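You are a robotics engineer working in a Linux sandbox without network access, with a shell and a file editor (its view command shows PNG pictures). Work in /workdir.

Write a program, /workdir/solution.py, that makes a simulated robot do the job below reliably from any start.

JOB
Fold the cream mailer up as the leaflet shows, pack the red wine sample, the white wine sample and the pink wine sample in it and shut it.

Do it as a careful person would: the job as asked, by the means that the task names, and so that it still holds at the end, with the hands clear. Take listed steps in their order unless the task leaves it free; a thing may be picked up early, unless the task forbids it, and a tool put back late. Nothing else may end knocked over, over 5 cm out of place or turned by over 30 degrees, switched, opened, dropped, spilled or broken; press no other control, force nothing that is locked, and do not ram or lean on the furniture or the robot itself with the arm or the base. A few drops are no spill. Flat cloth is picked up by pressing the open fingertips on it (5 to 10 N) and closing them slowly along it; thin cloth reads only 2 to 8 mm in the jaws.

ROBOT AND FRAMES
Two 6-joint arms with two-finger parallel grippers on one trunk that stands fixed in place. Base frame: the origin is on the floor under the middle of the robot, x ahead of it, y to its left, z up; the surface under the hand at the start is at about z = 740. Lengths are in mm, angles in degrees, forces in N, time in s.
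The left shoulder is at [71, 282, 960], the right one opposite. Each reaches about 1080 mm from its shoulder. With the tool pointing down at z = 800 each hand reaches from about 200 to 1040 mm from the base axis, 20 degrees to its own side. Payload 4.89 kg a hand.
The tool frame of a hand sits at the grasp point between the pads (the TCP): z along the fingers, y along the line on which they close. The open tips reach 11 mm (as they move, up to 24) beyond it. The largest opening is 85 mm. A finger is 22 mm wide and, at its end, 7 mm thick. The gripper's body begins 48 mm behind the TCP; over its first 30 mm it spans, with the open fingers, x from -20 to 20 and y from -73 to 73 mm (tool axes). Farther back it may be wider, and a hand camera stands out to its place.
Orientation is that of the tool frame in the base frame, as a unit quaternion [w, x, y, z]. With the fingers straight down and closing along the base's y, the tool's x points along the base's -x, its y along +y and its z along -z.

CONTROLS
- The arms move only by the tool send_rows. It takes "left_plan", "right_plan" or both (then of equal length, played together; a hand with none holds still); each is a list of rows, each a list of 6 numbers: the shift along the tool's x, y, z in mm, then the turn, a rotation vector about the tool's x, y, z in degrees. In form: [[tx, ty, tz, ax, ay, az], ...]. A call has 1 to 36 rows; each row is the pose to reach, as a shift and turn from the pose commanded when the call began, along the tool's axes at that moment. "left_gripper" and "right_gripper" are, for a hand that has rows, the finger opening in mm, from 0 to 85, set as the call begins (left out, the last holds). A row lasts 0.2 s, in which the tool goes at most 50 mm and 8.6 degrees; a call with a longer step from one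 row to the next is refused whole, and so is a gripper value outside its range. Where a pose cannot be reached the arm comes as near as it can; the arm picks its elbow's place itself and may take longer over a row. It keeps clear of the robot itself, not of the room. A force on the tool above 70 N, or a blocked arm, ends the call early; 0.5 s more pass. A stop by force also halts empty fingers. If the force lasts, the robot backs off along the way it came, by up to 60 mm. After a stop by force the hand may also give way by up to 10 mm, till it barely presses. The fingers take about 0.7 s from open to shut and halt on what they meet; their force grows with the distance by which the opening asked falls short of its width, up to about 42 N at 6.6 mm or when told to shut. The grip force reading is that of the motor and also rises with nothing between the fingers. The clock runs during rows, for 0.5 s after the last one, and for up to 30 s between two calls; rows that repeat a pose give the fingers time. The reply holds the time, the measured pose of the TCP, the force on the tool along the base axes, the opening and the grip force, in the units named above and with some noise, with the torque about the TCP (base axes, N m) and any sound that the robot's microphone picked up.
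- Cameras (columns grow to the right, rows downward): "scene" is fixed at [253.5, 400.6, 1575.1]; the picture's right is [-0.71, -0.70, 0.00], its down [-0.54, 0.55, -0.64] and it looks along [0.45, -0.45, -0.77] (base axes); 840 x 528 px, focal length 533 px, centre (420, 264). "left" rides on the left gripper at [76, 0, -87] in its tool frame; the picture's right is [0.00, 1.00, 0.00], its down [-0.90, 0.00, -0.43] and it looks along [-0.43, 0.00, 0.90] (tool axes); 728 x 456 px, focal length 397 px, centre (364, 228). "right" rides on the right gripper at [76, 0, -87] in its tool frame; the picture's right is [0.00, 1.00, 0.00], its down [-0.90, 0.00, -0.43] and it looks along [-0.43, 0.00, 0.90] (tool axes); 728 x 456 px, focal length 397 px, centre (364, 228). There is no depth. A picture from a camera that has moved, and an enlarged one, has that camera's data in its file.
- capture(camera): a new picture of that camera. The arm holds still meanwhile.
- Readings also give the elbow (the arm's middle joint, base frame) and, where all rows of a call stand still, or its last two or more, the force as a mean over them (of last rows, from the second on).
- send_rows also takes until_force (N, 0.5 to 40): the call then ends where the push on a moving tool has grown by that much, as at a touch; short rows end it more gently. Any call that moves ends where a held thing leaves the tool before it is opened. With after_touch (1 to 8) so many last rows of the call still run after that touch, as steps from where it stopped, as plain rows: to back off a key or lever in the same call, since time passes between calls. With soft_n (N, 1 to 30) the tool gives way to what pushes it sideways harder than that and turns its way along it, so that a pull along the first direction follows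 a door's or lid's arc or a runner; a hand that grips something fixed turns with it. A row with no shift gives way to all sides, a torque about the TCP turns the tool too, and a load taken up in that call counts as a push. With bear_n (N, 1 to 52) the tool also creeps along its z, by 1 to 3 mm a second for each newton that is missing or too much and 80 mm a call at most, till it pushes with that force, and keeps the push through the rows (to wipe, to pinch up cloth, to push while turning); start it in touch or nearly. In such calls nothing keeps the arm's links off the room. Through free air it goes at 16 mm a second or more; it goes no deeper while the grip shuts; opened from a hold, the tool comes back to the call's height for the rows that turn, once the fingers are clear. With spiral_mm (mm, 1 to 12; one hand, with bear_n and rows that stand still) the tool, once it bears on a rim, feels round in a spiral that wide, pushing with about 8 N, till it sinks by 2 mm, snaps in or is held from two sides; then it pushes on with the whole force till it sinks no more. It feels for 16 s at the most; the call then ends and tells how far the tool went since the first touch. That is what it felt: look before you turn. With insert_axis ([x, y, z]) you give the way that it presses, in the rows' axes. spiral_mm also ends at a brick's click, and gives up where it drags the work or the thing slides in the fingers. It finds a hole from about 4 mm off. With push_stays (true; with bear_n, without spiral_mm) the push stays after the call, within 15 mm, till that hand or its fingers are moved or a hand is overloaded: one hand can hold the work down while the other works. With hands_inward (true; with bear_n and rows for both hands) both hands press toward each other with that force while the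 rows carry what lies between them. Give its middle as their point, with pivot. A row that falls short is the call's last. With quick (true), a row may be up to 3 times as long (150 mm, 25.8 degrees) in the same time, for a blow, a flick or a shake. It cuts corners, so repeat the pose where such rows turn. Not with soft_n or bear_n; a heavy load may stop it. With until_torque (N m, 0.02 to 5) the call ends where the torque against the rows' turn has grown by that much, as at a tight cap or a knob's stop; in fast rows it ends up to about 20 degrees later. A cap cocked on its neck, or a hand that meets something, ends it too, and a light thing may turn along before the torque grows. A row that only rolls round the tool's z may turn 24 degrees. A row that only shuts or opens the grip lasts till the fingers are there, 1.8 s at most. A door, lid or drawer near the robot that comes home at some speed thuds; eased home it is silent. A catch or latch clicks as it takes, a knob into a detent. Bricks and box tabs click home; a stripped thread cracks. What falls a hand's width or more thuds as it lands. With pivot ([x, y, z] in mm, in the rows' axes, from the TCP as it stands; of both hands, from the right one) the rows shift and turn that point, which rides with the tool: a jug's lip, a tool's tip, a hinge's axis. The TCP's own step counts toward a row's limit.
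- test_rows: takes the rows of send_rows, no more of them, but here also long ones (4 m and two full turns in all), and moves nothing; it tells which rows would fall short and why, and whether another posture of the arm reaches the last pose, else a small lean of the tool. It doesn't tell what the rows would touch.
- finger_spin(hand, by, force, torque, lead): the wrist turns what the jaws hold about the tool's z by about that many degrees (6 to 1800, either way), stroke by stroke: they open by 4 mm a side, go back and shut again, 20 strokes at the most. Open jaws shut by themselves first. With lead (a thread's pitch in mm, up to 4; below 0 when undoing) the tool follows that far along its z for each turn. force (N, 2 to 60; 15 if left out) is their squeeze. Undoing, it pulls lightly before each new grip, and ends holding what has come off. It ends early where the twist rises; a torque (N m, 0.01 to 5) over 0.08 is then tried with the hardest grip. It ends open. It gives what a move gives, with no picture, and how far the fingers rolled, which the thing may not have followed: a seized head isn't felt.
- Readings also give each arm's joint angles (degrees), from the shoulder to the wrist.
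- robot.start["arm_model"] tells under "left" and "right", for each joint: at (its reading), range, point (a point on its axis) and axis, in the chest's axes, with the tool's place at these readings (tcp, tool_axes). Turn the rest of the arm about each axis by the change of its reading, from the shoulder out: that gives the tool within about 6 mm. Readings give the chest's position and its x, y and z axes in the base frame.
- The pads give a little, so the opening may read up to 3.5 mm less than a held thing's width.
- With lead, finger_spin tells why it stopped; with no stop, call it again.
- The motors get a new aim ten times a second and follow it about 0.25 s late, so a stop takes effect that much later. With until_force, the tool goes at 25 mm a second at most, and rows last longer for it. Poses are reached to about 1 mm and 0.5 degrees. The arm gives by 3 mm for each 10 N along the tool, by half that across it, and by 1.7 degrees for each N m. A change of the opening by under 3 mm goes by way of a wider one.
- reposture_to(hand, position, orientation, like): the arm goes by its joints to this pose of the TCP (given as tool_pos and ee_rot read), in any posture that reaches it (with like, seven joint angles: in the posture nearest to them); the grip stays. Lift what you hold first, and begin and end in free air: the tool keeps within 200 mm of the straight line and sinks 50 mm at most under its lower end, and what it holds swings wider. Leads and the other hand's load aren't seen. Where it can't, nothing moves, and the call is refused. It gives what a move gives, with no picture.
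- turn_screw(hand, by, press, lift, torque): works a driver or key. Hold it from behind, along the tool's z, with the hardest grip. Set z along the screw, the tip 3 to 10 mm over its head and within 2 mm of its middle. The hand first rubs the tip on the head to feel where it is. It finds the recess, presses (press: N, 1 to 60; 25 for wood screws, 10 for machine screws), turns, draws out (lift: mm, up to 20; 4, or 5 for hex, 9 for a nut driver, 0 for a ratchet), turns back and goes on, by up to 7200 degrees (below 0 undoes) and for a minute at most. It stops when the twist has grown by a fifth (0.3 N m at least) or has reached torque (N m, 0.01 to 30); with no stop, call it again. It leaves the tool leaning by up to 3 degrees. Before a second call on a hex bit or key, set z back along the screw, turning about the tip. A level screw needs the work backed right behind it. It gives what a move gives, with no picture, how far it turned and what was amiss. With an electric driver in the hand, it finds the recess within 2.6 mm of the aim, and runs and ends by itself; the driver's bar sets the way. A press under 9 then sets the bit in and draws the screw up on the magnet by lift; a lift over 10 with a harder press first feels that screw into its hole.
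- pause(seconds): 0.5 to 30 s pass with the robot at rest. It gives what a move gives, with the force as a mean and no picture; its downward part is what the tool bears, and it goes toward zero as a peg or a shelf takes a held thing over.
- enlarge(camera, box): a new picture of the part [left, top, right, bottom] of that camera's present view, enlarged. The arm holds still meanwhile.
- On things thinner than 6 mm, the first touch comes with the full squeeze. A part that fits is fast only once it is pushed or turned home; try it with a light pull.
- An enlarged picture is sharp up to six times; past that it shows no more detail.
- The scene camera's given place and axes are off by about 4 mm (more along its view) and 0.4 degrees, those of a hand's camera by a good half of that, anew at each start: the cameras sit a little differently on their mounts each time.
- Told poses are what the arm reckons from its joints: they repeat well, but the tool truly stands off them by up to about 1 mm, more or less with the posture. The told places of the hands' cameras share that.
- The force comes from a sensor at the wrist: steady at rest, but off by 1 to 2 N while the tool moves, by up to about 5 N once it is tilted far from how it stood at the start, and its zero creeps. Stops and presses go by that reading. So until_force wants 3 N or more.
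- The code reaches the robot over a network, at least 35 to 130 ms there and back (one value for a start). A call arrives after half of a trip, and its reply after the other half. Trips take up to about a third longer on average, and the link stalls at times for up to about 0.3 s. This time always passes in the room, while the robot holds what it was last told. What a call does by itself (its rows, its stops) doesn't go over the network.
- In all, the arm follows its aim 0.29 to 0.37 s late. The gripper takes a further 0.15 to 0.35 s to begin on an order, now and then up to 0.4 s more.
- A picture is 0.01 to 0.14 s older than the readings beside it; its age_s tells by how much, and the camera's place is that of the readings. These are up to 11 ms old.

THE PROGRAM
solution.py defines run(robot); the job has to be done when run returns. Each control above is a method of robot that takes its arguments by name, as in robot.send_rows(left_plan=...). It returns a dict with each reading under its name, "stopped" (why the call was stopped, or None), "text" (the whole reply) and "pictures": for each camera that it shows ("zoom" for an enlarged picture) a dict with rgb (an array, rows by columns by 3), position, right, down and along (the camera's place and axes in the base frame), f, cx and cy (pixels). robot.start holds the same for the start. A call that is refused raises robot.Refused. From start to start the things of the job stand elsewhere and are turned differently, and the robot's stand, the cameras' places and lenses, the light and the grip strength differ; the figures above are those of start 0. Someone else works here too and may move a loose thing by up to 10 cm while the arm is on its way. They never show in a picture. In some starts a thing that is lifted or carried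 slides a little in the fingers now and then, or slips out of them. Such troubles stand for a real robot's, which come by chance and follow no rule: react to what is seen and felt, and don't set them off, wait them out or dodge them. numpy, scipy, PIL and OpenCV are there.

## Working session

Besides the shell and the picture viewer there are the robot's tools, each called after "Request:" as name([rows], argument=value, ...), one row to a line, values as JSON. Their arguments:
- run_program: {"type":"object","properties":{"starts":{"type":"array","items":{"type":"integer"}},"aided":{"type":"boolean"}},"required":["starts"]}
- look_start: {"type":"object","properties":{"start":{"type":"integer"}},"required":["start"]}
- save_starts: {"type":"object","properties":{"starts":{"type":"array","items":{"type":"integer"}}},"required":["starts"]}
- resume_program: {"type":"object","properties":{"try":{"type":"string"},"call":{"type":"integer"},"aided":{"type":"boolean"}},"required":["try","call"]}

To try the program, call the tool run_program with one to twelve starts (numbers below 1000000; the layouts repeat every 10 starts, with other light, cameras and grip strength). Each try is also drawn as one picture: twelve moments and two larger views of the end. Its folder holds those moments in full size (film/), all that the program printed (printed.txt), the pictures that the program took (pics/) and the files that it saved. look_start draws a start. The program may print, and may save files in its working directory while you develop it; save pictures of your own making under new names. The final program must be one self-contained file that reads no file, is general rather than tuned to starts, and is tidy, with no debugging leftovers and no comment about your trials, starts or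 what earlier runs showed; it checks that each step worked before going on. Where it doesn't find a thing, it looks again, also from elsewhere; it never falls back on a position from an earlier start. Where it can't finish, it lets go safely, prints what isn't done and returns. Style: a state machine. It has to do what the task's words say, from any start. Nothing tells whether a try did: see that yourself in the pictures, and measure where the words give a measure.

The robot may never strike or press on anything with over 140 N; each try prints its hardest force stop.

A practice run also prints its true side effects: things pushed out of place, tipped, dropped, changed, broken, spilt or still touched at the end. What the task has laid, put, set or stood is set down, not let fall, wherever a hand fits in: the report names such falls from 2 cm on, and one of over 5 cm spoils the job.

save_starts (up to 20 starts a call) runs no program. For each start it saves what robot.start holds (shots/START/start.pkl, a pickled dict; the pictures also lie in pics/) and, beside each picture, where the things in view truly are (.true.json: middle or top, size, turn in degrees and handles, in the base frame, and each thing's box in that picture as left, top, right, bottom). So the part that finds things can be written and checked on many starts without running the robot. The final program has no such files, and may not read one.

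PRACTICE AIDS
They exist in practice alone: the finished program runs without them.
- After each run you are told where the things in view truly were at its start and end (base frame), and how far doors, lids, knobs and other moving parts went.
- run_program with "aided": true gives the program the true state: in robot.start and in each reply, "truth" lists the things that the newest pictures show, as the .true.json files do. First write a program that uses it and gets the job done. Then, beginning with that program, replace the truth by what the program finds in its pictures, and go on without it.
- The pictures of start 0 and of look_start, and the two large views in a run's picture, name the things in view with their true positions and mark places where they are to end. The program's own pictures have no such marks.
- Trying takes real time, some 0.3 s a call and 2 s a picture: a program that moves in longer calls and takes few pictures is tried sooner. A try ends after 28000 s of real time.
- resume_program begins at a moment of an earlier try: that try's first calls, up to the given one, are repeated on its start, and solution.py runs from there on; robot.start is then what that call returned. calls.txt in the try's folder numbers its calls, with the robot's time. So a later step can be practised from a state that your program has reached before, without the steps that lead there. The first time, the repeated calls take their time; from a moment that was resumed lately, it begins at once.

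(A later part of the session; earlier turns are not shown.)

```bash
cd /workdir; sed -n 1,420p solution.py
```

```text
import re
from collections import Counter

import cv2
import numpy as np
from scipy import ndimage
from scipy.optimize import least_squares
from scipy.spatial import KDTree
from scipy.spatial.transform import Rotation

X, Y, Z = np.eye(3)
LEFT, RIGHT = -1, 1
NAME = {LEFT: 'left', RIGHT: 'right'}
TABLE = 740.0
inv = np.linalg.inv


def vec(*a):
    return np.array(a, float)


def unit(v):
    v = np.asarray(v, float)
    return v / np.linalg.norm(v)


def sind(a):
    return np.sin(np.radians(a))


def cosd(a):
    return np.cos(np.radians(a))


def turn(axis, degrees):
    return Rotation.from_rotvec(unit(axis) * np.radians(degrees)).as_matrix()


def pose(position, rotation=np.eye(3)):
    matrix = np.eye(4)
    matrix[:3, :3], matrix[:3, 3] = rotation, position
    return matrix


def apply(matrix, points):
    return np.asarray(points, float) @ matrix[:3, :3].T + matrix[:3, 3]


def axes(z, x):
    """Tool axes with the fingers along z and the camera as nearly toward x as can be."""
    z = unit(z)
    x = unit(np.asarray(x, float) - z * np.dot(x, z))
    return np.c_[x, np.cross(z, x), z]


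def tip_length(gap):
    """How far the fingertips stand beyond the TCP at this opening."""
    return np.sqrt(57.5 ** 2 - (gap / 2 - 5.5) ** 2) - 33.0


def blend(a, b, share, tip=vec(0, 0, 20)):
    """A pose between a and b, such that the point `tip` keeps to a straight line."""
    step = Rotation.from_matrix(a[:3, :3].T @ b[:3, :3]).as_rotvec() * share
    rotation = a[:3, :3] @ Rotation.from_rotvec(step).as_matrix()
    return pose(apply(a, tip) * (1 - share) + apply(b, tip) * share - rotation @ tip, rotation)


def apart(a, b):
    """Distance (mm) and angle (degrees) between two poses."""
    return (np.linalg.norm(a[:3, 3] - b[:3, 3]),
            np.degrees(Rotation.from_matrix(a[:3, :3].T @ b[:3, :3]).magnitude()))


def heading_of(matrix):
    return np.degrees(np.arctan2(matrix[1, 0], matrix[0, 0]))


class Setback(Exception):
    """A step did not come out as it should."""


def require(condition, trouble):
    if not condition:
        raise Setback(trouble)


# ---------------------------------------------------------------- the arms

class Arms:
    """Plays lists of tool poses (base frame) on one or both arms."""

    def __init__(self, robot):
        self.robot = robot
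        self.reply = robot.start
        self.carrying = None
        self.pressing = set()
        self.clicks = 0
        self.aim = {side: self.measured(side) for side in NAME}

    def read(self, side, what):
        return np.asarray(self.reply[f'{NAME[side]}_{what}'], float)

    def gap(self, side):
        return min(float(self.read(side, 'finger_gap')), 85)

    def measured(self, side):
        w, x, y, z = self.read(side, 'ee_rot')
        return pose(self.read(side, 'tool_pos'), Rotation.from_quat([x, y, z, w]).as_matrix())

    def steps(self, paths, speed):
        """Cuts the paths into rows of at most `speed` mm; waypoints are passed together."""
        now = {side: self.aim[side] for side in paths}
        rows = {side: [] for side in paths}
        for i in range(max(map(len, paths.values()))):
            goal = {side: path[min(i, len(path) - 1)] for side, path in paths.items()}
            gaps = np.array([apart(now[side], goal[side]) for side in paths])
            count = max(1, int(np.ceil((gaps / (speed, 8.0)).max() - 1e-6)))
            for side in paths:
                rows[side] += [blend(now[side], goal[side], (k + 1) / count) for k in range(count)]
            now = goal
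        return rows

    def plan(self, side, poses):
        moves = [inv(self.aim[side]) @ p for p in poses]
        return {NAME[side] + '_plan': [np.r_[m[:3, 3], Rotation.from_matrix(m[:3, :3]).as_rotvec(degrees=True)].tolist()
                                       for m in moves]}

    def reaches(self, side, path):
        return 'every row is in reach' in self.robot.test_rows(**self.plan(side, path))['text']

    def send(self, **call):
        self.reply = self.robot.send_rows(**call)
        self.clicks += self.reply['text'].count('click')

    def play(self, paths, grips=None, speed=42, rest=0, strict=True, **options):
        """Runs the paths, and stands still for `rest` rows. Tells whether they ended early in a way that is allowed:
        at a touch that was asked for or, unless strict, at the end of the arm's reach."""
        rows = {side: r + r[-1:] * rest for side, r in self.steps(paths, speed).items()}
        while any(rows.values()):
            call = {NAME[side] + '_gripper': float(gap) for side, gap in (grips or {}).items()}
            for side in rows:
                call.update(self.plan(side, rows[side][:36]))
            self.send(**call, **options)
            grips, stop, text = None, self.reply['stopped'] or '', self.reply['text']
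            meant = {side: rows.get(side, [self.aim[side]]) for side in NAME if side in rows or side not in self.pressing}
            for side in meant if stop else rows:
                exact = not stop and 'out of reach' not in text and 'bear_n' not in options
                self.aim[side] = meant[side][:36][-1] if exact else self.measured(side)
            if 'left the tool' in stop and not self.carrying:
                # Fingers that spring back from a press read as a lost hold: go on from there.
                row = int(re.search(r'in row (\d+)', text).group(1))
                rows = self.steps({side: r[min(row, len(r) - 1):] for side, r in meant.items()}, speed)
            elif 'as was asked' in stop or 'out of reach' in text and not strict:
                return True
            else:
                require(not stop, f'a move was stopped: {stop}')
                require('out of reach' not in text, 'a pose was out of reach')
                rows = {side: r[36:] for side, r in rows.items()}
        return False

    def move(self, side, path, grip=None, **options):
        return self.play({side: path}, None if grip is None else {side: grip}, **options)

    def shifted(self, side, shift):
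        return pose(shift) @ self.aim[side]

    def press(self, side, force):
        """Bears straight down with this force, and keeps it up till the hand is moved again."""
        down = (self.aim[side][:3, :3].T @ -Z).tolist()
        self.pressing.add(side)
        self.move(side, [self.aim[side]] * 8, bear_n=force, insert_axis=down, push_stays=True)

    def unpress(self, side, lift=20):
        """Lifts a pressing hand clear. Its commanded pose lay deeper than the measured one, so that is read anew."""
        self.pressing.discard(side)
        self.move(side, [self.shifted(side, lift * Z)], speed=10)
        self.aim[side] = self.measured(side)


# ---------------------------------------------------------------- what the things look like

HALF_WIDTH, HALF_LENGTH, WALL = 58.5, 103.2, 65.2   # creases of the mailer's floor; height of a wall
SKIN = 1.5                                          # half the card's thickness


class Shape:
    """Flat convex sheets, each given as {name: (parent, outline)}; its first edge is the crease to its parent."""

    def __init__(self, sheets, skin):
        self.skin, self.creases, self.borders = skin, {}, []
        rim, outward, owner, moved_by = [], [], [], []
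        for index, (name, (parent, outline)) in enumerate(sheets.items()):
            corners = np.c_[outline, np.full(len(outline), skin)]
            normals = []
            for a, b in zip(corners, np.roll(corners, -1, axis=0)):
                normal = unit(np.cross(b - a, Z))
                normals.append(normal * np.sign(normal @ (a - corners.mean(0))))
                count = max(1, round(np.linalg.norm(b - a) / 6))
                rim += [a + (b - a) * (k + 0.5) / count for k in range(count)]
                outward += normals[-1:] * count
                owner += [index] * count
                moved_by += [(name if len(normals) > 1 else '', parent or '')] * count
            self.creases[name] = parent, corners[0], np.cross(Z, normals[0])
            self.borders.append((np.array(normals), np.sum(normals * corners, axis=1)))
        self.rim, self.outward, self.owner, self.moved_by = map(np.array, (rim, outward, owner, moved_by))


def mailer_shape():
    """The flat blank: u across it, v from the front wall toward the lid."""
    def across(*half):
        return [(-half[0][0], half[0][1]), *half, *[(-u, v) for u, v in half[:0:-1]]]

    def strip(u0, v0, u1, v1):
        return [(u0, -v0), (u0, v0), (u1, v1), (u1, -v1)]
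    sheets = {'floor': (None, across((HALF_LENGTH, -HALF_WIDTH), (HALF_LENGTH, HALF_WIDTH))),
              'front wall': ('floor', across((100, -HALF_WIDTH), (100, -123.7))),
              'back wall': ('floor', across((100, HALF_WIDTH), (100, 123.7))),
              'lid': ('back wall', across((93, 123.7), (93, 237))),
              'tuck flap': ('lid', across((88.5, 237), (88.5, 279), (82, 292), (69, 297.5)))}
    ear = [(100, 122), (100, 61.5), (151, 61.5), (155, 66), (155, 106), (130, 120)]
    wing = [(92, 231), (92, 126), (101, 127), (111, 131), (121, 138), (141, 161), (149, 174), (149, 211)]
    for side, name in NAME.items():
        for part, parent, outline in (('front ear', 'front wall', np.multiply(ear, (1, -1))),
                                      ('back ear', 'back wall', ear),
                                      ('wing', 'lid', wing),
                                      ('outer wall', 'floor', strip(HALF_LENGTH, 60, 168.3, 60)),
                                      ('wall top', f'{name} outer wall', strip(168.3, 56.7, 175.1, 56.7)),
                                      ('inner wall', f'{name} wall top', strip(175.1, 56.4, 239, 53.5))):
            sheets[f'{name} {part}'] = parent, np.multiply(outline, (side, 1))
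    return Shape(sheets, SKIN)


MAILER = mailer_shape()
BOTTLE = Shape({'body': (None, [(-22, -47.5), (22, -47.5), (22.5, 15), (18.5, 24), (9, 28.5), (-9, 28.5), (-18.5, 24), (-22.5, 15)]),
                'cap': ('body', [(-5, 28.5), (5, 28.5), (6.5, 46.5), (-6.5, 46.5)])}, 8.5)


class Thing:
    """A shape somewhere on the table, with its creases bent by these angles."""

    def __init__(self, shape, place, angles=()):
        self.shape, self.place, self.angles = shape, place, dict(angles)
        frames = {}
        for name, (parent, point, axis) in shape.creases.items():
            frames[name] = frames[parent] if parent else place
            if self.angles.get(name):
                rotation = turn(axis, self.angles[name])
                frames[name] = frames[name] @ pose(point - rotation @ point, rotation)
        self.frames = np.array(list(frames.values()))

    def changed(self, move=(0, 0, 0), angles=()):
        """The thing after a move (x, y, turn) and with some other angles."""
        place = pose(self.place[:3, 3] + (move[0], move[1], 0), turn(Z, move[2]) @ self.place[:3, :3])
        return Thing(self.shape, place, {**self.angles, **dict(angles)})

    def rim(self, step=0):
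        frames = self.frames[self.shape.owner]
        return np.einsum('nij,nj->ni', frames[:, :3, :3], self.shape.rim + step) + frames[:, :3, 3]

    def distance(self, origin, rays):
        """How far each ray goes till it meets the thing."""
        nearest = np.full(len(rays), np.inf)
        for frame, (normals, limits) in zip(self.frames, self.shape.borders):
            start, ways = apply(inv(frame), origin), rays @ frame[:3, :3]
            far = (self.shape.skin - start[2]) / np.where(abs(ways[:, 2]) < 1e-6, 1e-6, ways[:, 2])
            hit = (far > 0) & ((start + far[:, None] * ways) @ normals.T <= limits).all(1)
            nearest[hit] = np.minimum(nearest, far)[hit]
        return nearest


# ---------------------------------------------------------------- finding them in pictures

class View:
    """A picture of a hand's camera. The table is green; card and bottles are warm; the hand's own fingers are left out."""

    def __init__(self, side, picture, tool, gap):
        self.side = side
        self.camera = self.told = pose(picture['position'], axes(picture['along'], picture['right']))
        self.focal, self.centre = picture['f'], vec(picture['cx'], picture['cy']) - 0.5
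        self.rgb = cv2.GaussianBlur(np.asarray(picture['rgb'], np.float32), (0, 0), 0.9)
        self.clear = np.ones(self.rgb.shape[:2], np.float32)
        for way in (-1, 1):
            for link in (((0, -2), (0, 14), (45, -2), (45, 20)), ((38, -2), (45, 34), (85, -gap / 2), (85, 30))):
                corners = [(x, way * (gap / 2 + y), tip_length(gap) + 1 - back) for x in (-13, 13) for back, y in link]
                cv2.fillConvexPoly(self.clear, cv2.convexHull(np.int32(self.project(apply(tool, corners)))), 0)
        red, green, blue = cv2.split(self.rgb)
        self.green = self.clear * np.clip(0.5 + (0.89 * green - red) / (0.12 * green + 4), 0, 1) * (blue < green)
        self.warm = self.clear * (red > 0.92 * green) * (red - 0.75 * green > 11)
        reddish = (red > 1.27 * green + 4) & (blue > 0.72 * green) | (red > 2 * green + 4) & (blue > 0.5 * green)
        yellow = (blue < 0.62 * green - 4) & (red < 1.27 * green)
        self.wine = self.warm * (reddish | yellow)
        self.gold = self.warm * (blue < 0.48 * red) * (blue < 0.58 * green)

    def project(self, points):
        local = apply(inv(self.camera), points)
        return self.centre + self.focal * local[..., :2] / np.maximum(local[..., 2:], 10)

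    def rays(self, pixels):
        ways = np.c_[pixels - self.centre, np.full(len(pixels), self.focal)] @ self.camera[:3, :3].T
        return ways / np.linalg.norm(ways, axis=1, keepdims=True)

    @staticmethod
    def sample(layer, pixels):
        """The layer's values at these pixels; 0 outside the picture."""
        return ndimage.map_coordinates(layer, np.moveaxis(pixels[..., ::-1], -1, 0), order=1)


class Trace:
    """Where a view should show the rim of a thing, or some points of it."""

    def __init__(self, view, thing, some=slice(None)):
        self.view, shape = view, thing.shape
        self.points = thing.rim()[some]
        pixels = view.project(self.points)
        towards = lambda step: view.project(thing.rim(step)[some]) - pixels
        normals = towards(np.cross(Z, shape.outward))[:, ::-1] * (1, -1)
        normals *= (np.sign(np.sum(normals * towards(shape.outward), axis=1)) / (np.hypot(*normals.T) + 1e-9))[:, None]
        self.normals = normals
        self.pixels = pixels + normals * abs(np.sum(normals * towards(shape.skin * Z), axis=1))[:, None]
        eye = view.camera[:3, 3]
        self.depth = np.linalg.norm(self.points - eye, axis=1)
        framed = (abs(pixels - view.centre) < view.centre - 4).all(1)
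        self.seen = framed & (thing.distance(eye, view.rays(pixels)) > self.depth - 4)
        self.outline = self.seen.copy()
        for step in (0.7, 5):
            self.outline[self.outline] = np.isinf(thing.distance(eye, view.rays((self.pixels + step * normals)[self.outline])))

    def across(self, layer, steps):
        return self.view.sample(layer, self.pixels[:, None] + np.asarray(steps)[:, None] * self.normals[:, None])

    def edges(self, reach):
        """Which points of the outline have a step from warm to green within reach, and how far out it lies."""
        steps = np.arange(-reach - 4, reach + 5)
        green, warm = self.across(self.view.green, steps), self.across(self.view.warm, steps)
        rise = np.maximum(green[:, 3:-1] - green[:, 1:-3], 0)
        merit = rise[:, 2:-2] * warm[:, :-8] * green[:, 7:-1] / (1 + (steps[4:-4] / reach) ** 2)
        weights = np.take_along_axis(rise, merit.argmax(1)[:, None] + np.arange(5), axis=1)
        offsets = steps[4:-4][merit.argmax(1)] + weights @ np.arange(-2, 3) / (weights.sum(1) + 1e-6)
        return self.outline & (merit.max(1) > 0.15), offsets

    def contrast(self):
        """For each point, from 0 to 1, how clearly the colour changes right there; NaN where it is hidden."""
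        tones = np.log(12 + np.array([self.across(layer, np.arange(-2, 3)) for layer in cv2.split(self.view.rgb)]))
        change = np.linalg.norm(tones[..., 2:] - tones[..., :-2], axis=0).max(1)
        return np.where(self.seen & (self.across(self.view.clear, [0])[:, 0] > 0.5), np.minimum(change / 0.3, 1), np.nan)


def support(thing, views, slack=1.6, doubt=1):
    """How well the views bear the thing's outline out, to within `slack` mm; under 20 it isn't there."""
    total = 0
    for view in views:
        trace = Trace(view, thing)
        found, offsets = trace.edges(round(5 + 2 * slack))
        close = found & (abs(offsets - 0.7) < 1.3 + slack * view.focal / trace.depth)
        wrong = trace.outline & ~close & (found | (trace.across(view.green, [-3 - 2 * slack])[:, 0] > 0.5))
        total += close.sum() - doubt * wrong.sum()
    return total


def search(thing, views, span, step, turns):
    """The best of all moves on a grid: warm just inside the outline, green just outside."""
    line = np.arange(-span, span + 1, step)
    shifts = np.stack(np.meshgrid(line, line, 0), axis=-1).reshape(-1, 1, 3)
    middle, score = thing.place[:3, 3], np.zeros((len(turns), len(shifts)))
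    for k, angle in enumerate(turns):
        for view in views:
            trace = Trace(view, thing.changed((0, 0, angle)))
            chosen = np.flatnonzero(trace.outline)[::1 + step // 5]
            pixels, depth = trace.pixels[chosen], trace.depth[chosen, None]
            aside = trace.normals[chosen] * 0.7 * step * view.focal / depth
            inner, outer = (view.project(view.camera[:3, 3] + depth * view.rays(pixels + s * aside) + shifts) for s in (-1, 1))
            score[k] += (view.sample(view.warm, inner) * view.sample(view.green, outer) - 0.5 * view.sample(view.green, inner)).sum(1)
    k, best = np.unravel_index(score.argmax(), score.shape)
    return thing.changed((*shifts[best, 0, :2], turns[k]))


def scan(thing, views, name, angles):
    """The thing with this crease at that angle which puts the part's rim on the clearest edges."""
    def clarity(guess):
        return sum(np.nansum(Trace(view, guess, (thing.shape.moved_by == name).any(1)).contrast() - 0.4) for view in views)
    return max((thing.changed(angles={name: angle}) for angle in angles), key=clarity)


def fit(thing, views, free=(), mounts=None):
    """Moves the thing, and bends its free creases, till its outline lies on the edges in the views.

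    Its unknowns: x, y, turn, the pixels by which blur swells the outline, the creases and, with mounts (a dict
    in which they are noted), how each camera sits on its hand."""
    sides = list(NAME) if mounts is not None else []
    spread = np.r_[30, 30, 8, 1, [6] * len(free), [2.5, 2.5, 2.5, 0.25, 0.25, 0.25] * len(sides)]

    def varied(change):
        for side, c in zip(sides, change[4 + len(free):].reshape(-1, 6)):
            mounts[side] = pose(c[:3], Rotation.from_rotvec(c[3:], degrees=True).as_matrix())
            for view in views:
                if view.side == side:
                    view.camera = view.told @ mounts[side]
        return thing.changed(change, {name: thing.angles.get(name, 0) + c for name, c in zip(free, change[4:])})

    def misfit(change, marks):
        rim = varied(change).rim()
        gaps = [np.sum((view.project(rim[found]) - goal) * normals, axis=1) for view, found, goal, normals in marks]
        return np.r_[np.concatenate(gaps) + change[3], 2 * change / spread]
    change = np.zeros(len(spread))
    for reach in (20, 12, 7, 4, 3):
        marks = []
        for view in views:
            trace = Trace(view, varied(change))
            found, offsets = trace.edges(reach)
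            goal = view.project(trace.points) + offsets[:, None] * trace.normals
            marks.append((view, found, goal[found], trace.normals[found]))
        change = least_squares(misfit, change, args=(marks,), loss='cauchy', f_scale=reach / 3, x_scale=spread, max_nfev=6).x
    return varied(change)


class Chart:
    """A level plane as the views show it, in cells; the whole table, unless a place and a size are given."""

    def __init__(self, views, height=0, place=pose((850, 0, TABLE)), size=(450, 800), cell=4):
        self.views, self.cell = views, cell
```

```bash
cd /workdir; sed -n 420,900p solution.py
```

```text
        self.views, self.cell = views, cell
        self.points = apply(place, np.mgrid[-size[0]:size[0]:cell, -size[1]:size[1]:cell, height:height + 1][..., 0].transpose(1, 2, 0))

    def layer(self, name):
        return np.max([view.sample(getattr(view, name), view.project(self.points)) for view in self.views], axis=0)

    def share(self, name, outer, inner=-1):
        """For each cell, which share of the ring round it is of this colour."""
        reach = outer // self.cell
        radius = np.hypot(*np.mgrid[-reach:reach + 1, -reach:reach + 1]) * self.cell
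        ring = np.float32((radius > inner) & (radius <= outer))
        return cv2.filter2D(self.layer(name), -1, ring / ring.sum(), borderType=cv2.BORDER_CONSTANT)


def table_edge(views, y):
    """The x at which the green begins, near this y."""
    x, y = np.meshgrid(np.arange(450.0, 800.0), np.arange(y - 450, y + 450, 6), indexing='ij')
    points = np.stack([x, y, np.full(x.shape, TABLE)], axis=-1)
    rise = sum(np.diff(view.sample(view.green, view.project(points)), axis=0).sum(1) for view in views)
    return x[ndimage.gaussian_filter1d(rise, 1.5).argmax(), 0] + 0.5


def wine_of(bottle, views):
    """Tells a bottle by its colour against the white of the label close by, which lies in the same light."""
    def sample(view, layer, spots):
        return view.sample(layer, view.project(apply(bottle.place, np.c_[spots, np.full(len(spots), 16)])))
    glass = [(u, v) for u in range(-12, 13, 3) for v in (17, 20, 23)] + [(u, v) for u in (-20, 20) for v in range(-42, 15, 4)]
    label = [np.clip(glass, (-u, -36 + v), (u, 6 - v)) for u, v in ((9, 2), (13, 0), (11, 5))]
    view = max(views, key=lambda view: sample(view, view.wine, glass).sum())
    red, green, blue = (np.median((1 + sample(view, layer, glass)) / (1 + np.max([sample(view, layer, spots) for spots in label], axis=0)))
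                        for layer in cv2.split(view.rgb))
    if green < red < 0.62:
        return 'red'
    if blue < 0.72 * green:
        return 'white'
    return 'pink' if red > 1.1 * green else None


def find_bottles(views, edge):
    """The bottles that lie on the table in these views, by their wine."""
    chart, bottles = Chart(views, 12), {}
    score = chart.share('wine', 40) * (chart.share('green', 80, 60) + 0.1) * (chart.points[..., 0] > edge + 15)
    for _ in range(6):
        if score.max() < 0.03:
            break
        middle = chart.points.reshape(-1, 3)[score.argmax()]
        score[np.linalg.norm(chart.points - middle, axis=-1) < 55] = 0
        bottle = search(Thing(BOTTLE, pose((*middle[:2], TABLE))), views, 36, 4, range(0, 360, 12))
        ways = [fit(Thing(BOTTLE, bottle.place @ way), views) for way in (np.eye(4), pose((0, -18, 0), turn(Z, 180)))]
        bottle = max(ways, key=lambda way: support(way, views))
        if support(bottle, views) >= 16 and wine_of(bottle, views):
            bottles.setdefault(wine_of(bottle, views), bottle)
    return bottles


def bottle_face(across, along, margin=0):
    return (abs(across) < 22.5 + margin) & (along > -47.5 - margin) & (along < 26 + margin - np.maximum(abs(across) - 12, 0))


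def bottles_in(mailer, views):
    """The bottles that lie in the open box, by their wine: each shows as a frame of its colour round a label, with a gold cap."""
    chart, bottles = Chart(views, 19, mailer.place, (94, 57), 1), {}
    seen, looks = 0, 1e-3
    for view in views:
        ways = chart.points - view.camera[:3, 3]
        free = mailer.distance(view.camera[:3, 3], ways.reshape(-1, 3)).reshape(ways.shape[:2]) > 1
        seen, looks = seen + free * [view.sample(layer, view.project(chart.points)) for layer in (view.wine, view.gold)], looks + free
    (wine, gold), stencils, weights = np.float32(seen / looks), {}, {}
    match = lambda layer, stencil: cv2.filter2D(layer, -1, stencil, borderType=cv2.BORDER_CONSTANT)
    cells = apply(inv(mailer.place), chart.points)[..., :2]
    for angle in range(0, 360, 4):
        across, along = np.tensordot(turn(Z, -angle)[:2, :2], np.mgrid[-54:55, -54:55], 1)
        label, cap = (abs(across) < 18) & (abs(along + 14) < 27), (abs(across) < 6) & (abs(along - 40) < 7)
        frame = bottle_face(across, along) & ~label
        stencils[angle] = frame / frame.sum() - 0.6 * label / label.sum()
        rim = (BOTTLE.rim @ turn(Z, angle).T)[:, :2]
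        fitting = ((cells + rim.min(0) > (-99, -60)) & (cells + rim.max(0) < (99, 60))).all(-1)
        weights[angle] = fitting * (1 + match(gold, cap / cap.sum()))
    for _ in range(3):
        scores = {angle: weights[angle] * match(wine, stencil) for angle, stencil in stencils.items()}
        angle = max(scores, key=lambda angle: scores[angle].max())
        if scores[angle].max() < 0.28:
            break
        bottle = Thing(BOTTLE, pose(chart.points.reshape(-1, 3)[scores[angle].argmax()] - 16 * Z, turn(Z, angle) @ mailer.place[:3, :3]))
        wine[bottle_face(*apply(inv(bottle.place), chart.points).transpose(2, 0, 1)[:2], 5)] = 0
        if wine_of(bottle, views):
            bottles.setdefault(wine_of(bottle, views), bottle)
    return bottles


# ---------------------------------------------------------------- the work place

# Parts that don't stand out against the table, and the angles at which they are looked for.
SCANNED = {'front wall': range(0, 80, 3), 'ear': range(0, 100, 3), 'wing': (0, 4, 8, *range(78, 100, 2)), 'lid': range(0, 104, 2)}


def tilted(elevation, heading):
    """A way of pointing: `elevation` below level, `heading` from +v toward -u."""
    return vec(-sind(heading) * cosd(elevation), cosd(heading) * cosd(elevation), -sind(elevation))


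class Bench:
    """The arms, and what is known of the table. Places on the mailer are (u, v, height) from the middle of its floor."""

    def __init__(self, robot):
        self.arms = Arms(robot)
        self.mounts = {side: np.eye(4) for side in NAME}
        self.mailer = self.edge = self.room = None
        self.bottles, self.expected = {}, {}
        self.views = []

    @property
    def box(self):
        return self.mailer.place

    def at(self, side, point, z, x, gap=0, corner=(0, 0)):
        """The tool pose that puts the fingertips at a point of the box; written for the right hand."""
        mirror = vec(side, 1, 1)
        rotation = axes(mirror * z, mirror * x)
        tip = vec(corner[0], side * corner[1], tip_length(gap))
        return self.box @ pose(mirror * point - rotation @ tip, rotation)

    def touch(self, side, point, way, z, x):
        """The pose in which the shut fingers' leading corner is at `point` when they push along `way`."""
        along = axes(z, x).T @ unit(way)
        return self.at(side, point, z, x, 0, np.clip(3 * along[:2], -1, 1) * (11, 7))

    def squared(self, x):
        return pose((x, self.box[1, 3], TABLE), turn(Z, -90))

    def clear_of(self, side, *where):
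        """Like `at`, but as if the mailer lay square and near, however it is turned."""
        return self.squared(min(self.box[0, 3], 770)) @ inv(self.box) @ self.at(side, *where)

    def watching(self, side, shift=0):
        return self.clear_of(side, vec(190 + shift, -30 - shift, 310 + shift), tilted(72, 66), tilted(0, 246))

    def view(self, side):
        a = self.arms
        picture = a.robot.capture(camera=NAME[side])['pictures'][NAME[side]]
        view = View(side, picture, a.measured(side), a.gap(side))
        view.camera = view.told @ self.mounts[side]
        return view

    def overview(self, shift=0):
        """Pictures of the whole table, with the hands turned this way and that."""
        views = []
        for x, y, elevation, roll in ((680, 360, 78, 30), (680, 200, 66, -30), (750, 200, 90, -60)):
            facing = axes(tilted(elevation, -90), -X)
            self.arms.play({side: [pose((x - shift, -side * (y + shift), TABLE + 360), turn(Z, side * roll) @ facing)]
                            for side in NAME}, {side: 0 for side in NAME}, rest=1)
            views += [self.view(side) for side in NAME]
        return views

    def calibrate(self, blank, views):
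        """Fits the flat blank to the views and, with it, how each camera sits on its hand."""
        mounts = {}
        blank = fit(blank, views, mounts=mounts)
        require(support(blank, views) > 100 and min(support(blank, [view]) for view in views) > -5, 'the flat mailer is not to be seen')
        self.mailer, self.mounts = blank, mounts

    def locate(self, views, expected, turned):
        """The mailer as the views show it: its creases may be as expected, as they were, or between."""
        before = self.mailer.angles
        guesses = [self.mailer.changed(angles={name: share * angle + (1 - share) * before.get(name, 0)
                                               for name, angle in expected.items()}) for share in (1, 0.5, 0)[:1 + 2 * bool(expected)]]
        guesses.append(search(guesses[0], views, 120, 12, range(-turned, turned + 1, 5)))
        free = [name for name, angle in guesses[0].angles.items() if angle > 10 and name.endswith('wall')]
        found = max((fit(guess, views, free) for guess in guesses), key=lambda found: support(found, views))
        for name in expected:
            for part, angles in SCANNED.items():
                if name.endswith(part):
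                    found = scan(found, views, name, angles)
        return found

    def observe(self, sides=(LEFT, RIGHT)):
        """Takes these hands up to look at the mailer; failing that, from farther off and however it is turned."""
        for shift, turned in ((0, 30), (50, 180)):
            self.arms.play({side: [self.watching(side, shift)] for side in sides}, {side: 0 for side in sides}, rest=1)
            self.views = [self.view(side) for side in sides]
            found = self.locate(self.views, self.expected, turned)
            if support(found, self.views) >= 20:
                self.mailer, self.expected = found, {}
                return
        raise Setback('the mailer is not to be seen')

    def fold(self, expected, action, *arguments):
        """Does what should leave the creases at these angles, and looks at what came of it."""
        self.expected = expected
        action(*arguments)
        self.observe()

    def confirm(self, *sides):
        """A last look from where the hands are, just before they touch the mailer."""
        require(support(self.mailer, [self.view(side) for side in sides], 3.5, 2) >= 0, 'the mailer has been moved')

    def angle(self, name, side=None):
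        return self.mailer.angles.get(f'{NAME[side]} {name}' if side else name, 0)

    def withdraw(self):
        """Sets down what is carried, lets go of the card and takes both hands up."""
        a = self.arms
        if a.carrying and a.gap(a.carrying) > 30:
            side, a.carrying = a.carrying, None
            a.move(side, [a.shifted(side, (TABLE + 12 - a.aim[side][2, 3]) * Z)], until_force=6)
            a.move(side, [a.aim[side]], grip=56, rest=3)
        a.carrying = None
        for side in list(a.pressing):
            a.unpress(side)
        for side in NAME:
            if a.aim[side][2, 3] < TABLE + 290:
                if 1.5 < a.gap(side) < 30:
                    a.move(side, [a.aim[side]], grip=70, rest=3)
                a.move(side, [a.aim[side] @ pose((0, 0, -80))], speed=25, strict=False)
                x, _, z = a.aim[side][:3, 3]
                a.move(side, [a.shifted(side, (np.clip(x, 520, 820) - x, 0, max(0, TABLE + 300 - z)))], speed=25, strict=False)


# ---------------------------------------------------------------- bringing the blank to the table's edge

OVERHANG = 28.0                                     # from the table's edge to the middle of the floor
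MIDDLE = vec(0, 50, 0)                              # of the flat blank
TRAILING_EDGES = ((88.5, 258, -1, 0), (205, -55, 0, 1), (-205, 55, 0, -1), (-155, -86, 1, 0), (149, 192, -1, 0), (115, -121, 0, 1))


class Placing(Bench):
    def sliding(self, side, points):
        """How many of these points an upright fingertip can follow at table height, without running into the table's edge."""
        beyond = points[:, 0] - self.edge
        near = np.hypot(points[:, 0] - 60, points[:, 1] + side * 420) < 905
        climbing = np.r_[abs(beyond[0]) < 20, (np.diff(beyond) > 0) & (beyond[1:] > -20) & (beyond[:-1] < 15)]
        return int(np.cumprod(near & ~climbing).sum())

    def feel_table(self, side, low):
        """Lowers a fingertip to the table; gives the height at which it slides with a light push."""
        a = self.arms
        if low[0, 3] < self.edge:
            a.move(side, [low])
            return -5
        a.move(side, [low], speed=2, until_force=3)
        return a.measured(side)[2, 3] - tip_length(0) - TABLE - 0.5

    def route(self, goal):
        return [blend(self.box, goal, share, MIDDLE) for share in np.linspace(0, 1, 9)]

    def swept(self, goal):
        """Points that the blank's rim may pass on its way, turned first or on the way."""
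        turned = pose(apply(self.box, MIDDLE), goal[:3, :3]) @ pose(-MIDDLE)
        legs = [(self.box, goal)] if self.can_pull(goal) else [(self.box, goal), (self.box, turned), (turned, goal)]
        return np.vstack([Thing(MAILER, blend(*leg, share, MIDDLE)).rim() for leg in legs for share in np.linspace(0, 1, 20)])

    def can_pull(self, goal):
        nooks = np.array([[apply(p, (side * 165, 70, 0)) for side in NAME] for p in self.route(goal)])
        forward = np.einsum('psk,pk->ps', nooks[:-1] - nooks[1:], [p[:3, 1] for p in self.route(goal)[1:]])
        return forward.min() > -0.1 and all(self.sliding(s, nooks[:, i]) == len(nooks) for i, s in enumerate(NAME))

    def pull_blank(self, goal):
        """Pulls the flat blank to the goal with a fingertip in the nook behind each side wall."""
        a = self.arms

        def finger(side, blank, room, height):
            return blank @ pose([side * (162 + room), 71 + room, height + tip_length(0)], axes(-Z, -Y))
        a.play({s: [finger(s, self.box, 7, 60)] for s in NAME}, {LEFT: 0, RIGHT: 0}, rest=1)
        self.confirm(LEFT, RIGHT)
        a.play({s: [finger(s, self.box, 7, 6)] for s in NAME}, speed=25)
        level = {s: self.feel_table(s, finger(s, self.box, 7, -5)) for s in NAME}
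        a.play({s: [finger(s, p, 0.7, level[s]) for p in self.route(goal)] for s in NAME}, speed=16, rest=1)
        a.play({s: [finger(s, goal, 6, 3), finger(s, goal, 6, 130)] for s in NAME})
        self.mailer = Thing(MAILER, goal)

    def turn_blank(self, degrees):
        """Pins the blank's middle with one hand and pushes an edge round it with the other."""
        a = self.arms
        sense = np.sign(degrees)
        spun = [self.box @ pose(MIDDLE) @ pose((0, 0, 0), turn(Z, t)) @ pose(-MIDDLE)
                for t in np.linspace(0, degrees, int(abs(degrees) / 4) + 2)]

        def stroke(side, point, way):
            tips = np.array([apply(p, point - 15 * way) for p in spun])
            aside = np.cumprod(side * (apply(self.box, MIDDLE) - tips)[:, 1] > 100).sum()
            return spun[:min(aside, self.sliding(side, tips))]
        edges = [(vec(sense * u, v, 0), vec(sense * du, dv, 0)) for u, v, du, dv in TRAILING_EDGES]
        side, point, way = max(((s, *e) for s in NAME for e in edges), key=lambda c: len(stroke(*c)))
        poses = stroke(side, point, way)
        require(len(poses) > 1, 'no edge of the blank can be pushed round')
        x = max((X, -X, Y, -Y), key=lambda d: -(poses[len(poses) // 2][:3, :3] @ d)[0])
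        half = 11 if abs(x @ way) > 0.5 else 7
        finger = lambda blank, room, height: blank @ pose(point - way * (half + room) + (height + tip_length(0)) * Z, axes(-Z, x))
        slant = vec(0, -side * 0.4, -1)
        pin = lambda height: pose(apply(self.box, MIDDLE) + (height + 4) * Z - tip_length(0) * unit(slant), axes(slant, -X))
        a.play({side: [finger(self.box, 10, 60)], -side: [pin(60)]}, {LEFT: 0, RIGHT: 0}, rest=1)
        self.confirm(LEFT, RIGHT)
        a.play({side: [finger(self.box, 10, 6)], -side: [pin(7)]}, speed=25)
        a.press(-side, 14)
        level = self.feel_table(side, finger(self.box, 10, -5))
        a.move(side, [finger(p, 0, level) for p in poses], speed=18, until_force=25)
        reached = min(poses, key=lambda p: apart(finger(p, 0, level), a.aim[side])[0])
        a.unpress(-side)
        a.play({side: [finger(reached, 8, 4), finger(reached, 8, 130)], -side: [pin(15), pin(130)]})
        self.mailer = Thing(MAILER, reached)

    def overhangs(self):
        """Whether a finger can get under the front of both side walls, while the floor's middle is well on the table."""
        corners = apply(self.box, [(-208, 0, 0), (0, 0, 0), (208, 0, 0)])[:, 0] - self.edge
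        return corners.max() < 40 and corners[1] > 21 and abs(heading_of(self.box) + 90) < 5

    def shove(self, goal):
        """Pushes the mailer straight to or from the table's edge by the rims of its flat side walls."""
        a = self.arms
        way = 1 if goal[0, 3] > self.box[0, 3] else -1

        def finger(side, blank, room, height):
            return blank @ pose([side * 215, -way * (62 + room), height + tip_length(0)], axes(-Z, side * X))
        a.play({s: [finger(s, self.box, 8, 130), finger(s, self.box, 8, 6)] for s in NAME}, {LEFT: 0, RIGHT: 0})
        level = {s: self.feel_table(s, finger(s, self.box, 8, -5)) for s in NAME}
        a.play({s: [finger(s, p, 0, level[s]) for p in self.route(goal)] for s in NAME}, speed=10, rest=1)
        a.play({s: [finger(s, goal, 6, 3), finger(s, goal, 6, 130)] for s in NAME})
        self.mailer = Thing(MAILER, goal, self.mailer.angles)


# ---------------------------------------------------------------- folding the box

ROLLED = {'outer wall': 90, 'wall top': 91, 'inner wall': 89, 'front ear': 90, 'back ear': 90}
SPRUNG = {'outer wall': 49, 'wall top': 39, 'inner wall': 68, 'front ear': 82, 'back ear': 82}


def sided(side, angles):
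    return {f'{NAME[side]} {name}': angle for name, angle in angles.items()}


def swing(angle, radius):
    """Where the outer face of a panel is, `radius` from its crease: (outward, up)."""
    return vec(radius * cosd(angle) + SKIN * sind(angle), SKIN + radius * sind(angle) - SKIN * cosd(angle))


class Folding(Bench):
    def hold_floor(self, side, lengthwise=False):
        if lengthwise:
            gap, hold = 50, lambda h: self.at(side, vec(30, 19, h), -Z, -Y, 50)
        else:
            gap, hold = 32, lambda h: self.at(side, vec(42, 0, h), tilted(72, 90), X, 32, (11, 0))
        self.arms.move(side, [hold(130)], grip=gap, rest=1)
        self.confirm(-side)
        self.arms.move(side, [hold(8)])
        self.arms.press(side, 26)

    def let_go(self, side):
        a = self.arms
        a.unpress(side)
        a.move(side, [a.shifted(side, 140 * Z)])

    def under_front(self, u, out, up, elevation=35, heading=12, angle=0):
        return self.touch(LEFT, vec(u, -out, up), vec(0, sind(angle), cosd(angle)), tilted(elevation, heading), -Z)

    def off_front(self, u, up):
        return self.under_front(u, 136, up, 42, 25)

    def loosen_back(self):
        a = self.arms
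        hold = lambda h: self.at(RIGHT, vec(15, 84, h), -Z, -Y, 80)
        lift = lambda angle: self.under_front(35, *(swing(angle, 165) - (HALF_WIDTH, 0)), angle=angle)
        a.play({RIGHT: [hold(120), hold(8)],
                LEFT: [self.under_front(80, 145, 60, 55, 20), self.off_front(35, -18)]}, {LEFT: 0, RIGHT: 80})
        a.press(RIGHT, 26)
        a.move(LEFT, [lift(-7)] + [lift(t) for t in range(0, 61, 5)], speed=18)
        a.move(LEFT, [lift(t) for t in range(50, 9, -10)] + [self.off_front(35, 20)])

    def behind_lid(self, angle, radius=130, u=122, elevation=None, heading=None):
        """The right fingertip on the outside of the back wall or lid, when these stand at this angle."""
        out, up = swing(angle, radius)
        roll = min(angle, 90)
        way = tilted(elevation or 25 + max(0, angle - 50) / 3, heading or 90 + max(0, angle - 40) / 3)
        return self.touch(RIGHT, vec(u, HALF_WIDTH + out, up), vec(0, -sind(angle), cosd(angle)), way,
                          vec(0, -sind(roll), cosd(roll)))

    def back_wall(self):
        a, push = self.arms, self.behind_lid
        hold = lambda v, h: self.at(LEFT, vec(5, v, h), tilted(38, 0), -Z, 70, (11, 0))
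        low = lambda t, u=80: push(t, 55, u, 42 + max(0, t - 100) / 4, 105 - max(0, t - 100) / 3)
        aside = self.at(RIGHT, vec(200, 130, 160), tilted(50, 80), -Y)
        a.unpress(RIGHT)
        a.play({RIGHT: [a.shifted(RIGHT, 130 * Z), aside],
                LEFT: [self.under_front(20, 140, 110), hold(-8, 70)]}, {LEFT: 70})
        a.move(LEFT, [hold(-8, 8)], speed=15)
        a.press(LEFT, 30)
        a.move(RIGHT, [push(30, u=200), push(10, u=175), push(10)], grip=0, speed=30)
        a.move(RIGHT, [push(t) for t in range(20, 101, 10)] + [push(100, 130, 80, 42, 110), low(98)], speed=20)
        a.move(RIGHT, [low(t) for t in (106, 114, 122, 130, 136, 140)], speed=12, rest=1)
        a.move(RIGHT, [low(t) for t in (120, 100, 80, 65)] + [low(65, 200), aside], speed=25)
        a.unpress(LEFT)
        a.move(LEFT, [hold(-40, 60), self.under_front(100, 110, 150, 55, 20)])

    def before_front(self, angle):
        out, up = swing(angle, 51)
        share = max(0, angle - 40) / 100
        return self.under_front(60, HALF_WIDTH + out, up, 35 + 17 * share, 12 + 18 * share, angle)

    def front_wall(self):
        a, push = self.arms, self.before_front
        self.hold_floor(RIGHT, lengthwise=True)
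        a.move(LEFT, [self.under_front(120, 145, 90, 55, 20), self.off_front(60, -18)])
        a.move(LEFT, [push(t) for t in [-18, *range(0, 141, 10), 142]], speed=15, rest=1)
        a.move(LEFT, [push(t) for t in (120, 100, 80, 60)] + [self.under_front(140, 100, 110, 55, 50)])
        self.let_go(RIGHT)

    def ears(self, side):
        a = self.arms
        self.hold_floor(-side)
        for end in (-1, 1):
            def push(angle, radius=43, rise=0):
                out, inward = swing(angle, radius) - (0, SKIN)
                lean, height = 68, np.interp(angle, (0, 90), (33, 21))
                v = HALF_WIDTH + height * cosd(lean) - inward * sind(lean)
                up = SKIN + height * sind(lean) + inward * cosd(lean)
                normal = vec(-sind(angle), -end * cosd(angle), 0)
                heading = 90 + end * np.interp(angle, (0, 60, 150), (12, 0, -18))
                return self.touch(side, vec(100 + out, end * v, up + rise), normal, tilted(35, heading), -Y)
            start = [push(-20, 110, 60), push(-20, 100), push(-20)]
            a.move(side, start, grip=0)
            a.move(side, [push(t) for t in range(0, 161, 10)], speed=10, rest=1)
            a.move(side, [push(t) for t in (130, 100, 70)] + [push(50, 60), self.at(side, vec(200, 0, 90), tilted(35, 90), -Y)])
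        self.let_go(-side)

    def outer_wall(self, side):
        a = self.arms

        def push(angle, v=min(-40, self.edge - apply(self.box, (side * 208, 0, 0))[0] - 9)):
            out, up = swing(angle, 105)
            return self.touch(side, vec(HALF_LENGTH + out, v, up), vec(-sind(angle), 0, cosd(angle)), tilted(35, 15), -Z)
        self.hold_floor(-side)
        a.move(side, [self.at(side, vec(215, -85, 70), tilted(55, 20), -Y), push(-9, -75), push(-9)], grip=0)
        a.move(side, [push(t) for t in range(0, 97, 8)], speed=15, rest=1)
        a.move(side, [push(t) for t in (80, 60, 40, 30)] + [push(30, -80), self.at(side, vec(260, -90, 150), tilted(55, 20), -Y)])
        self.let_go(-side)

    def stand_walls(self, side):
        """Bears on the top edges of two ears and draws them together: that stands the front and back walls upright."""
        a = self.arms
        over = lambda height, gap: self.at(side, vec(np.interp(gap, (18, 78), (98, 105)), 0, height), -Z, X, gap)
        a.move(side, [over(140, 78)], grip=78, rest=1)
        self.confirm(-side)
        a.move(side, [over(76, 78)])
        a.move(side, [over(66, 78)], speed=4)
        borne = 0
        for gap, height in ((66, 63), (54, 60), (42, 57), (30, 53), (18, 49.5)):
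            a.move(side, [over(height, gap)], grip=gap, rest=2)
            borne = max(borne, a.read(side, 'force')[2])
        require(borne > 3, 'the ears were not felt under the fingers')

    def inner_finger(self, side, u, up, elevation=90, gap=52):
        """The pose in which the inner finger's pad edge is at (u, up)."""
        return self.at(side, vec(u, 0, up), tilted(elevation, 90), -Y, gap, (0, gap / 2))

    def roll_wall(self, side):
        """Stands a side wall up and rolls its inner half over the ears, down into the box."""
        a = self.arms
        finger = lambda *place: self.inner_finger(side, *place)

        def rising(angle):
            out, up = swing(angle, 115) + 7 * vec(sind(angle), -cosd(angle))
            return finger(HALF_LENGTH + out, up, 35)

        def over(angle):
            radius = 46
            return finger(HALF_LENGTH - radius * sind(angle) + 9 * cosd(angle),
                          WALL + SKIN + radius * cosd(angle) + 2 * sind(angle), 35 + 55 * angle / 90)

        def cupping(angle, elevation):
            out, up = swing(angle, 55) + 52 * vec(-sind(elevation), cosd(elevation))
            return finger(HALF_LENGTH + 3 + out, up, elevation)
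        if self.angle('inner wall', side) < 30:
            start, path = rising(31), [rising(t) for t in range(36, 91, 9)] + [over(t) for t in range(0, 91, 10)]
        else:
            start, path = finger(165, 75, 35), [cupping(t, 35) for t in range(42, 91, 12)] + [cupping(90, e) for e in range(46, 91, 11)]
        self.expected = sided(side, SPRUNG)
        a.move(side, [finger(275, 130, 35), finger(255, 75, 35), start], grip=52)
        require(not a.move(side, path + [finger(57, 55), finger(57, 28)], speed=12, until_force=20),
                f'the {NAME[side]} inner wall is caught on something')

    def astride_wall(self, side, u, up, gap, lean):
        """Like `inner_finger`, with the hand leaning toward the front, so that its palm comes near the wall's top."""
```

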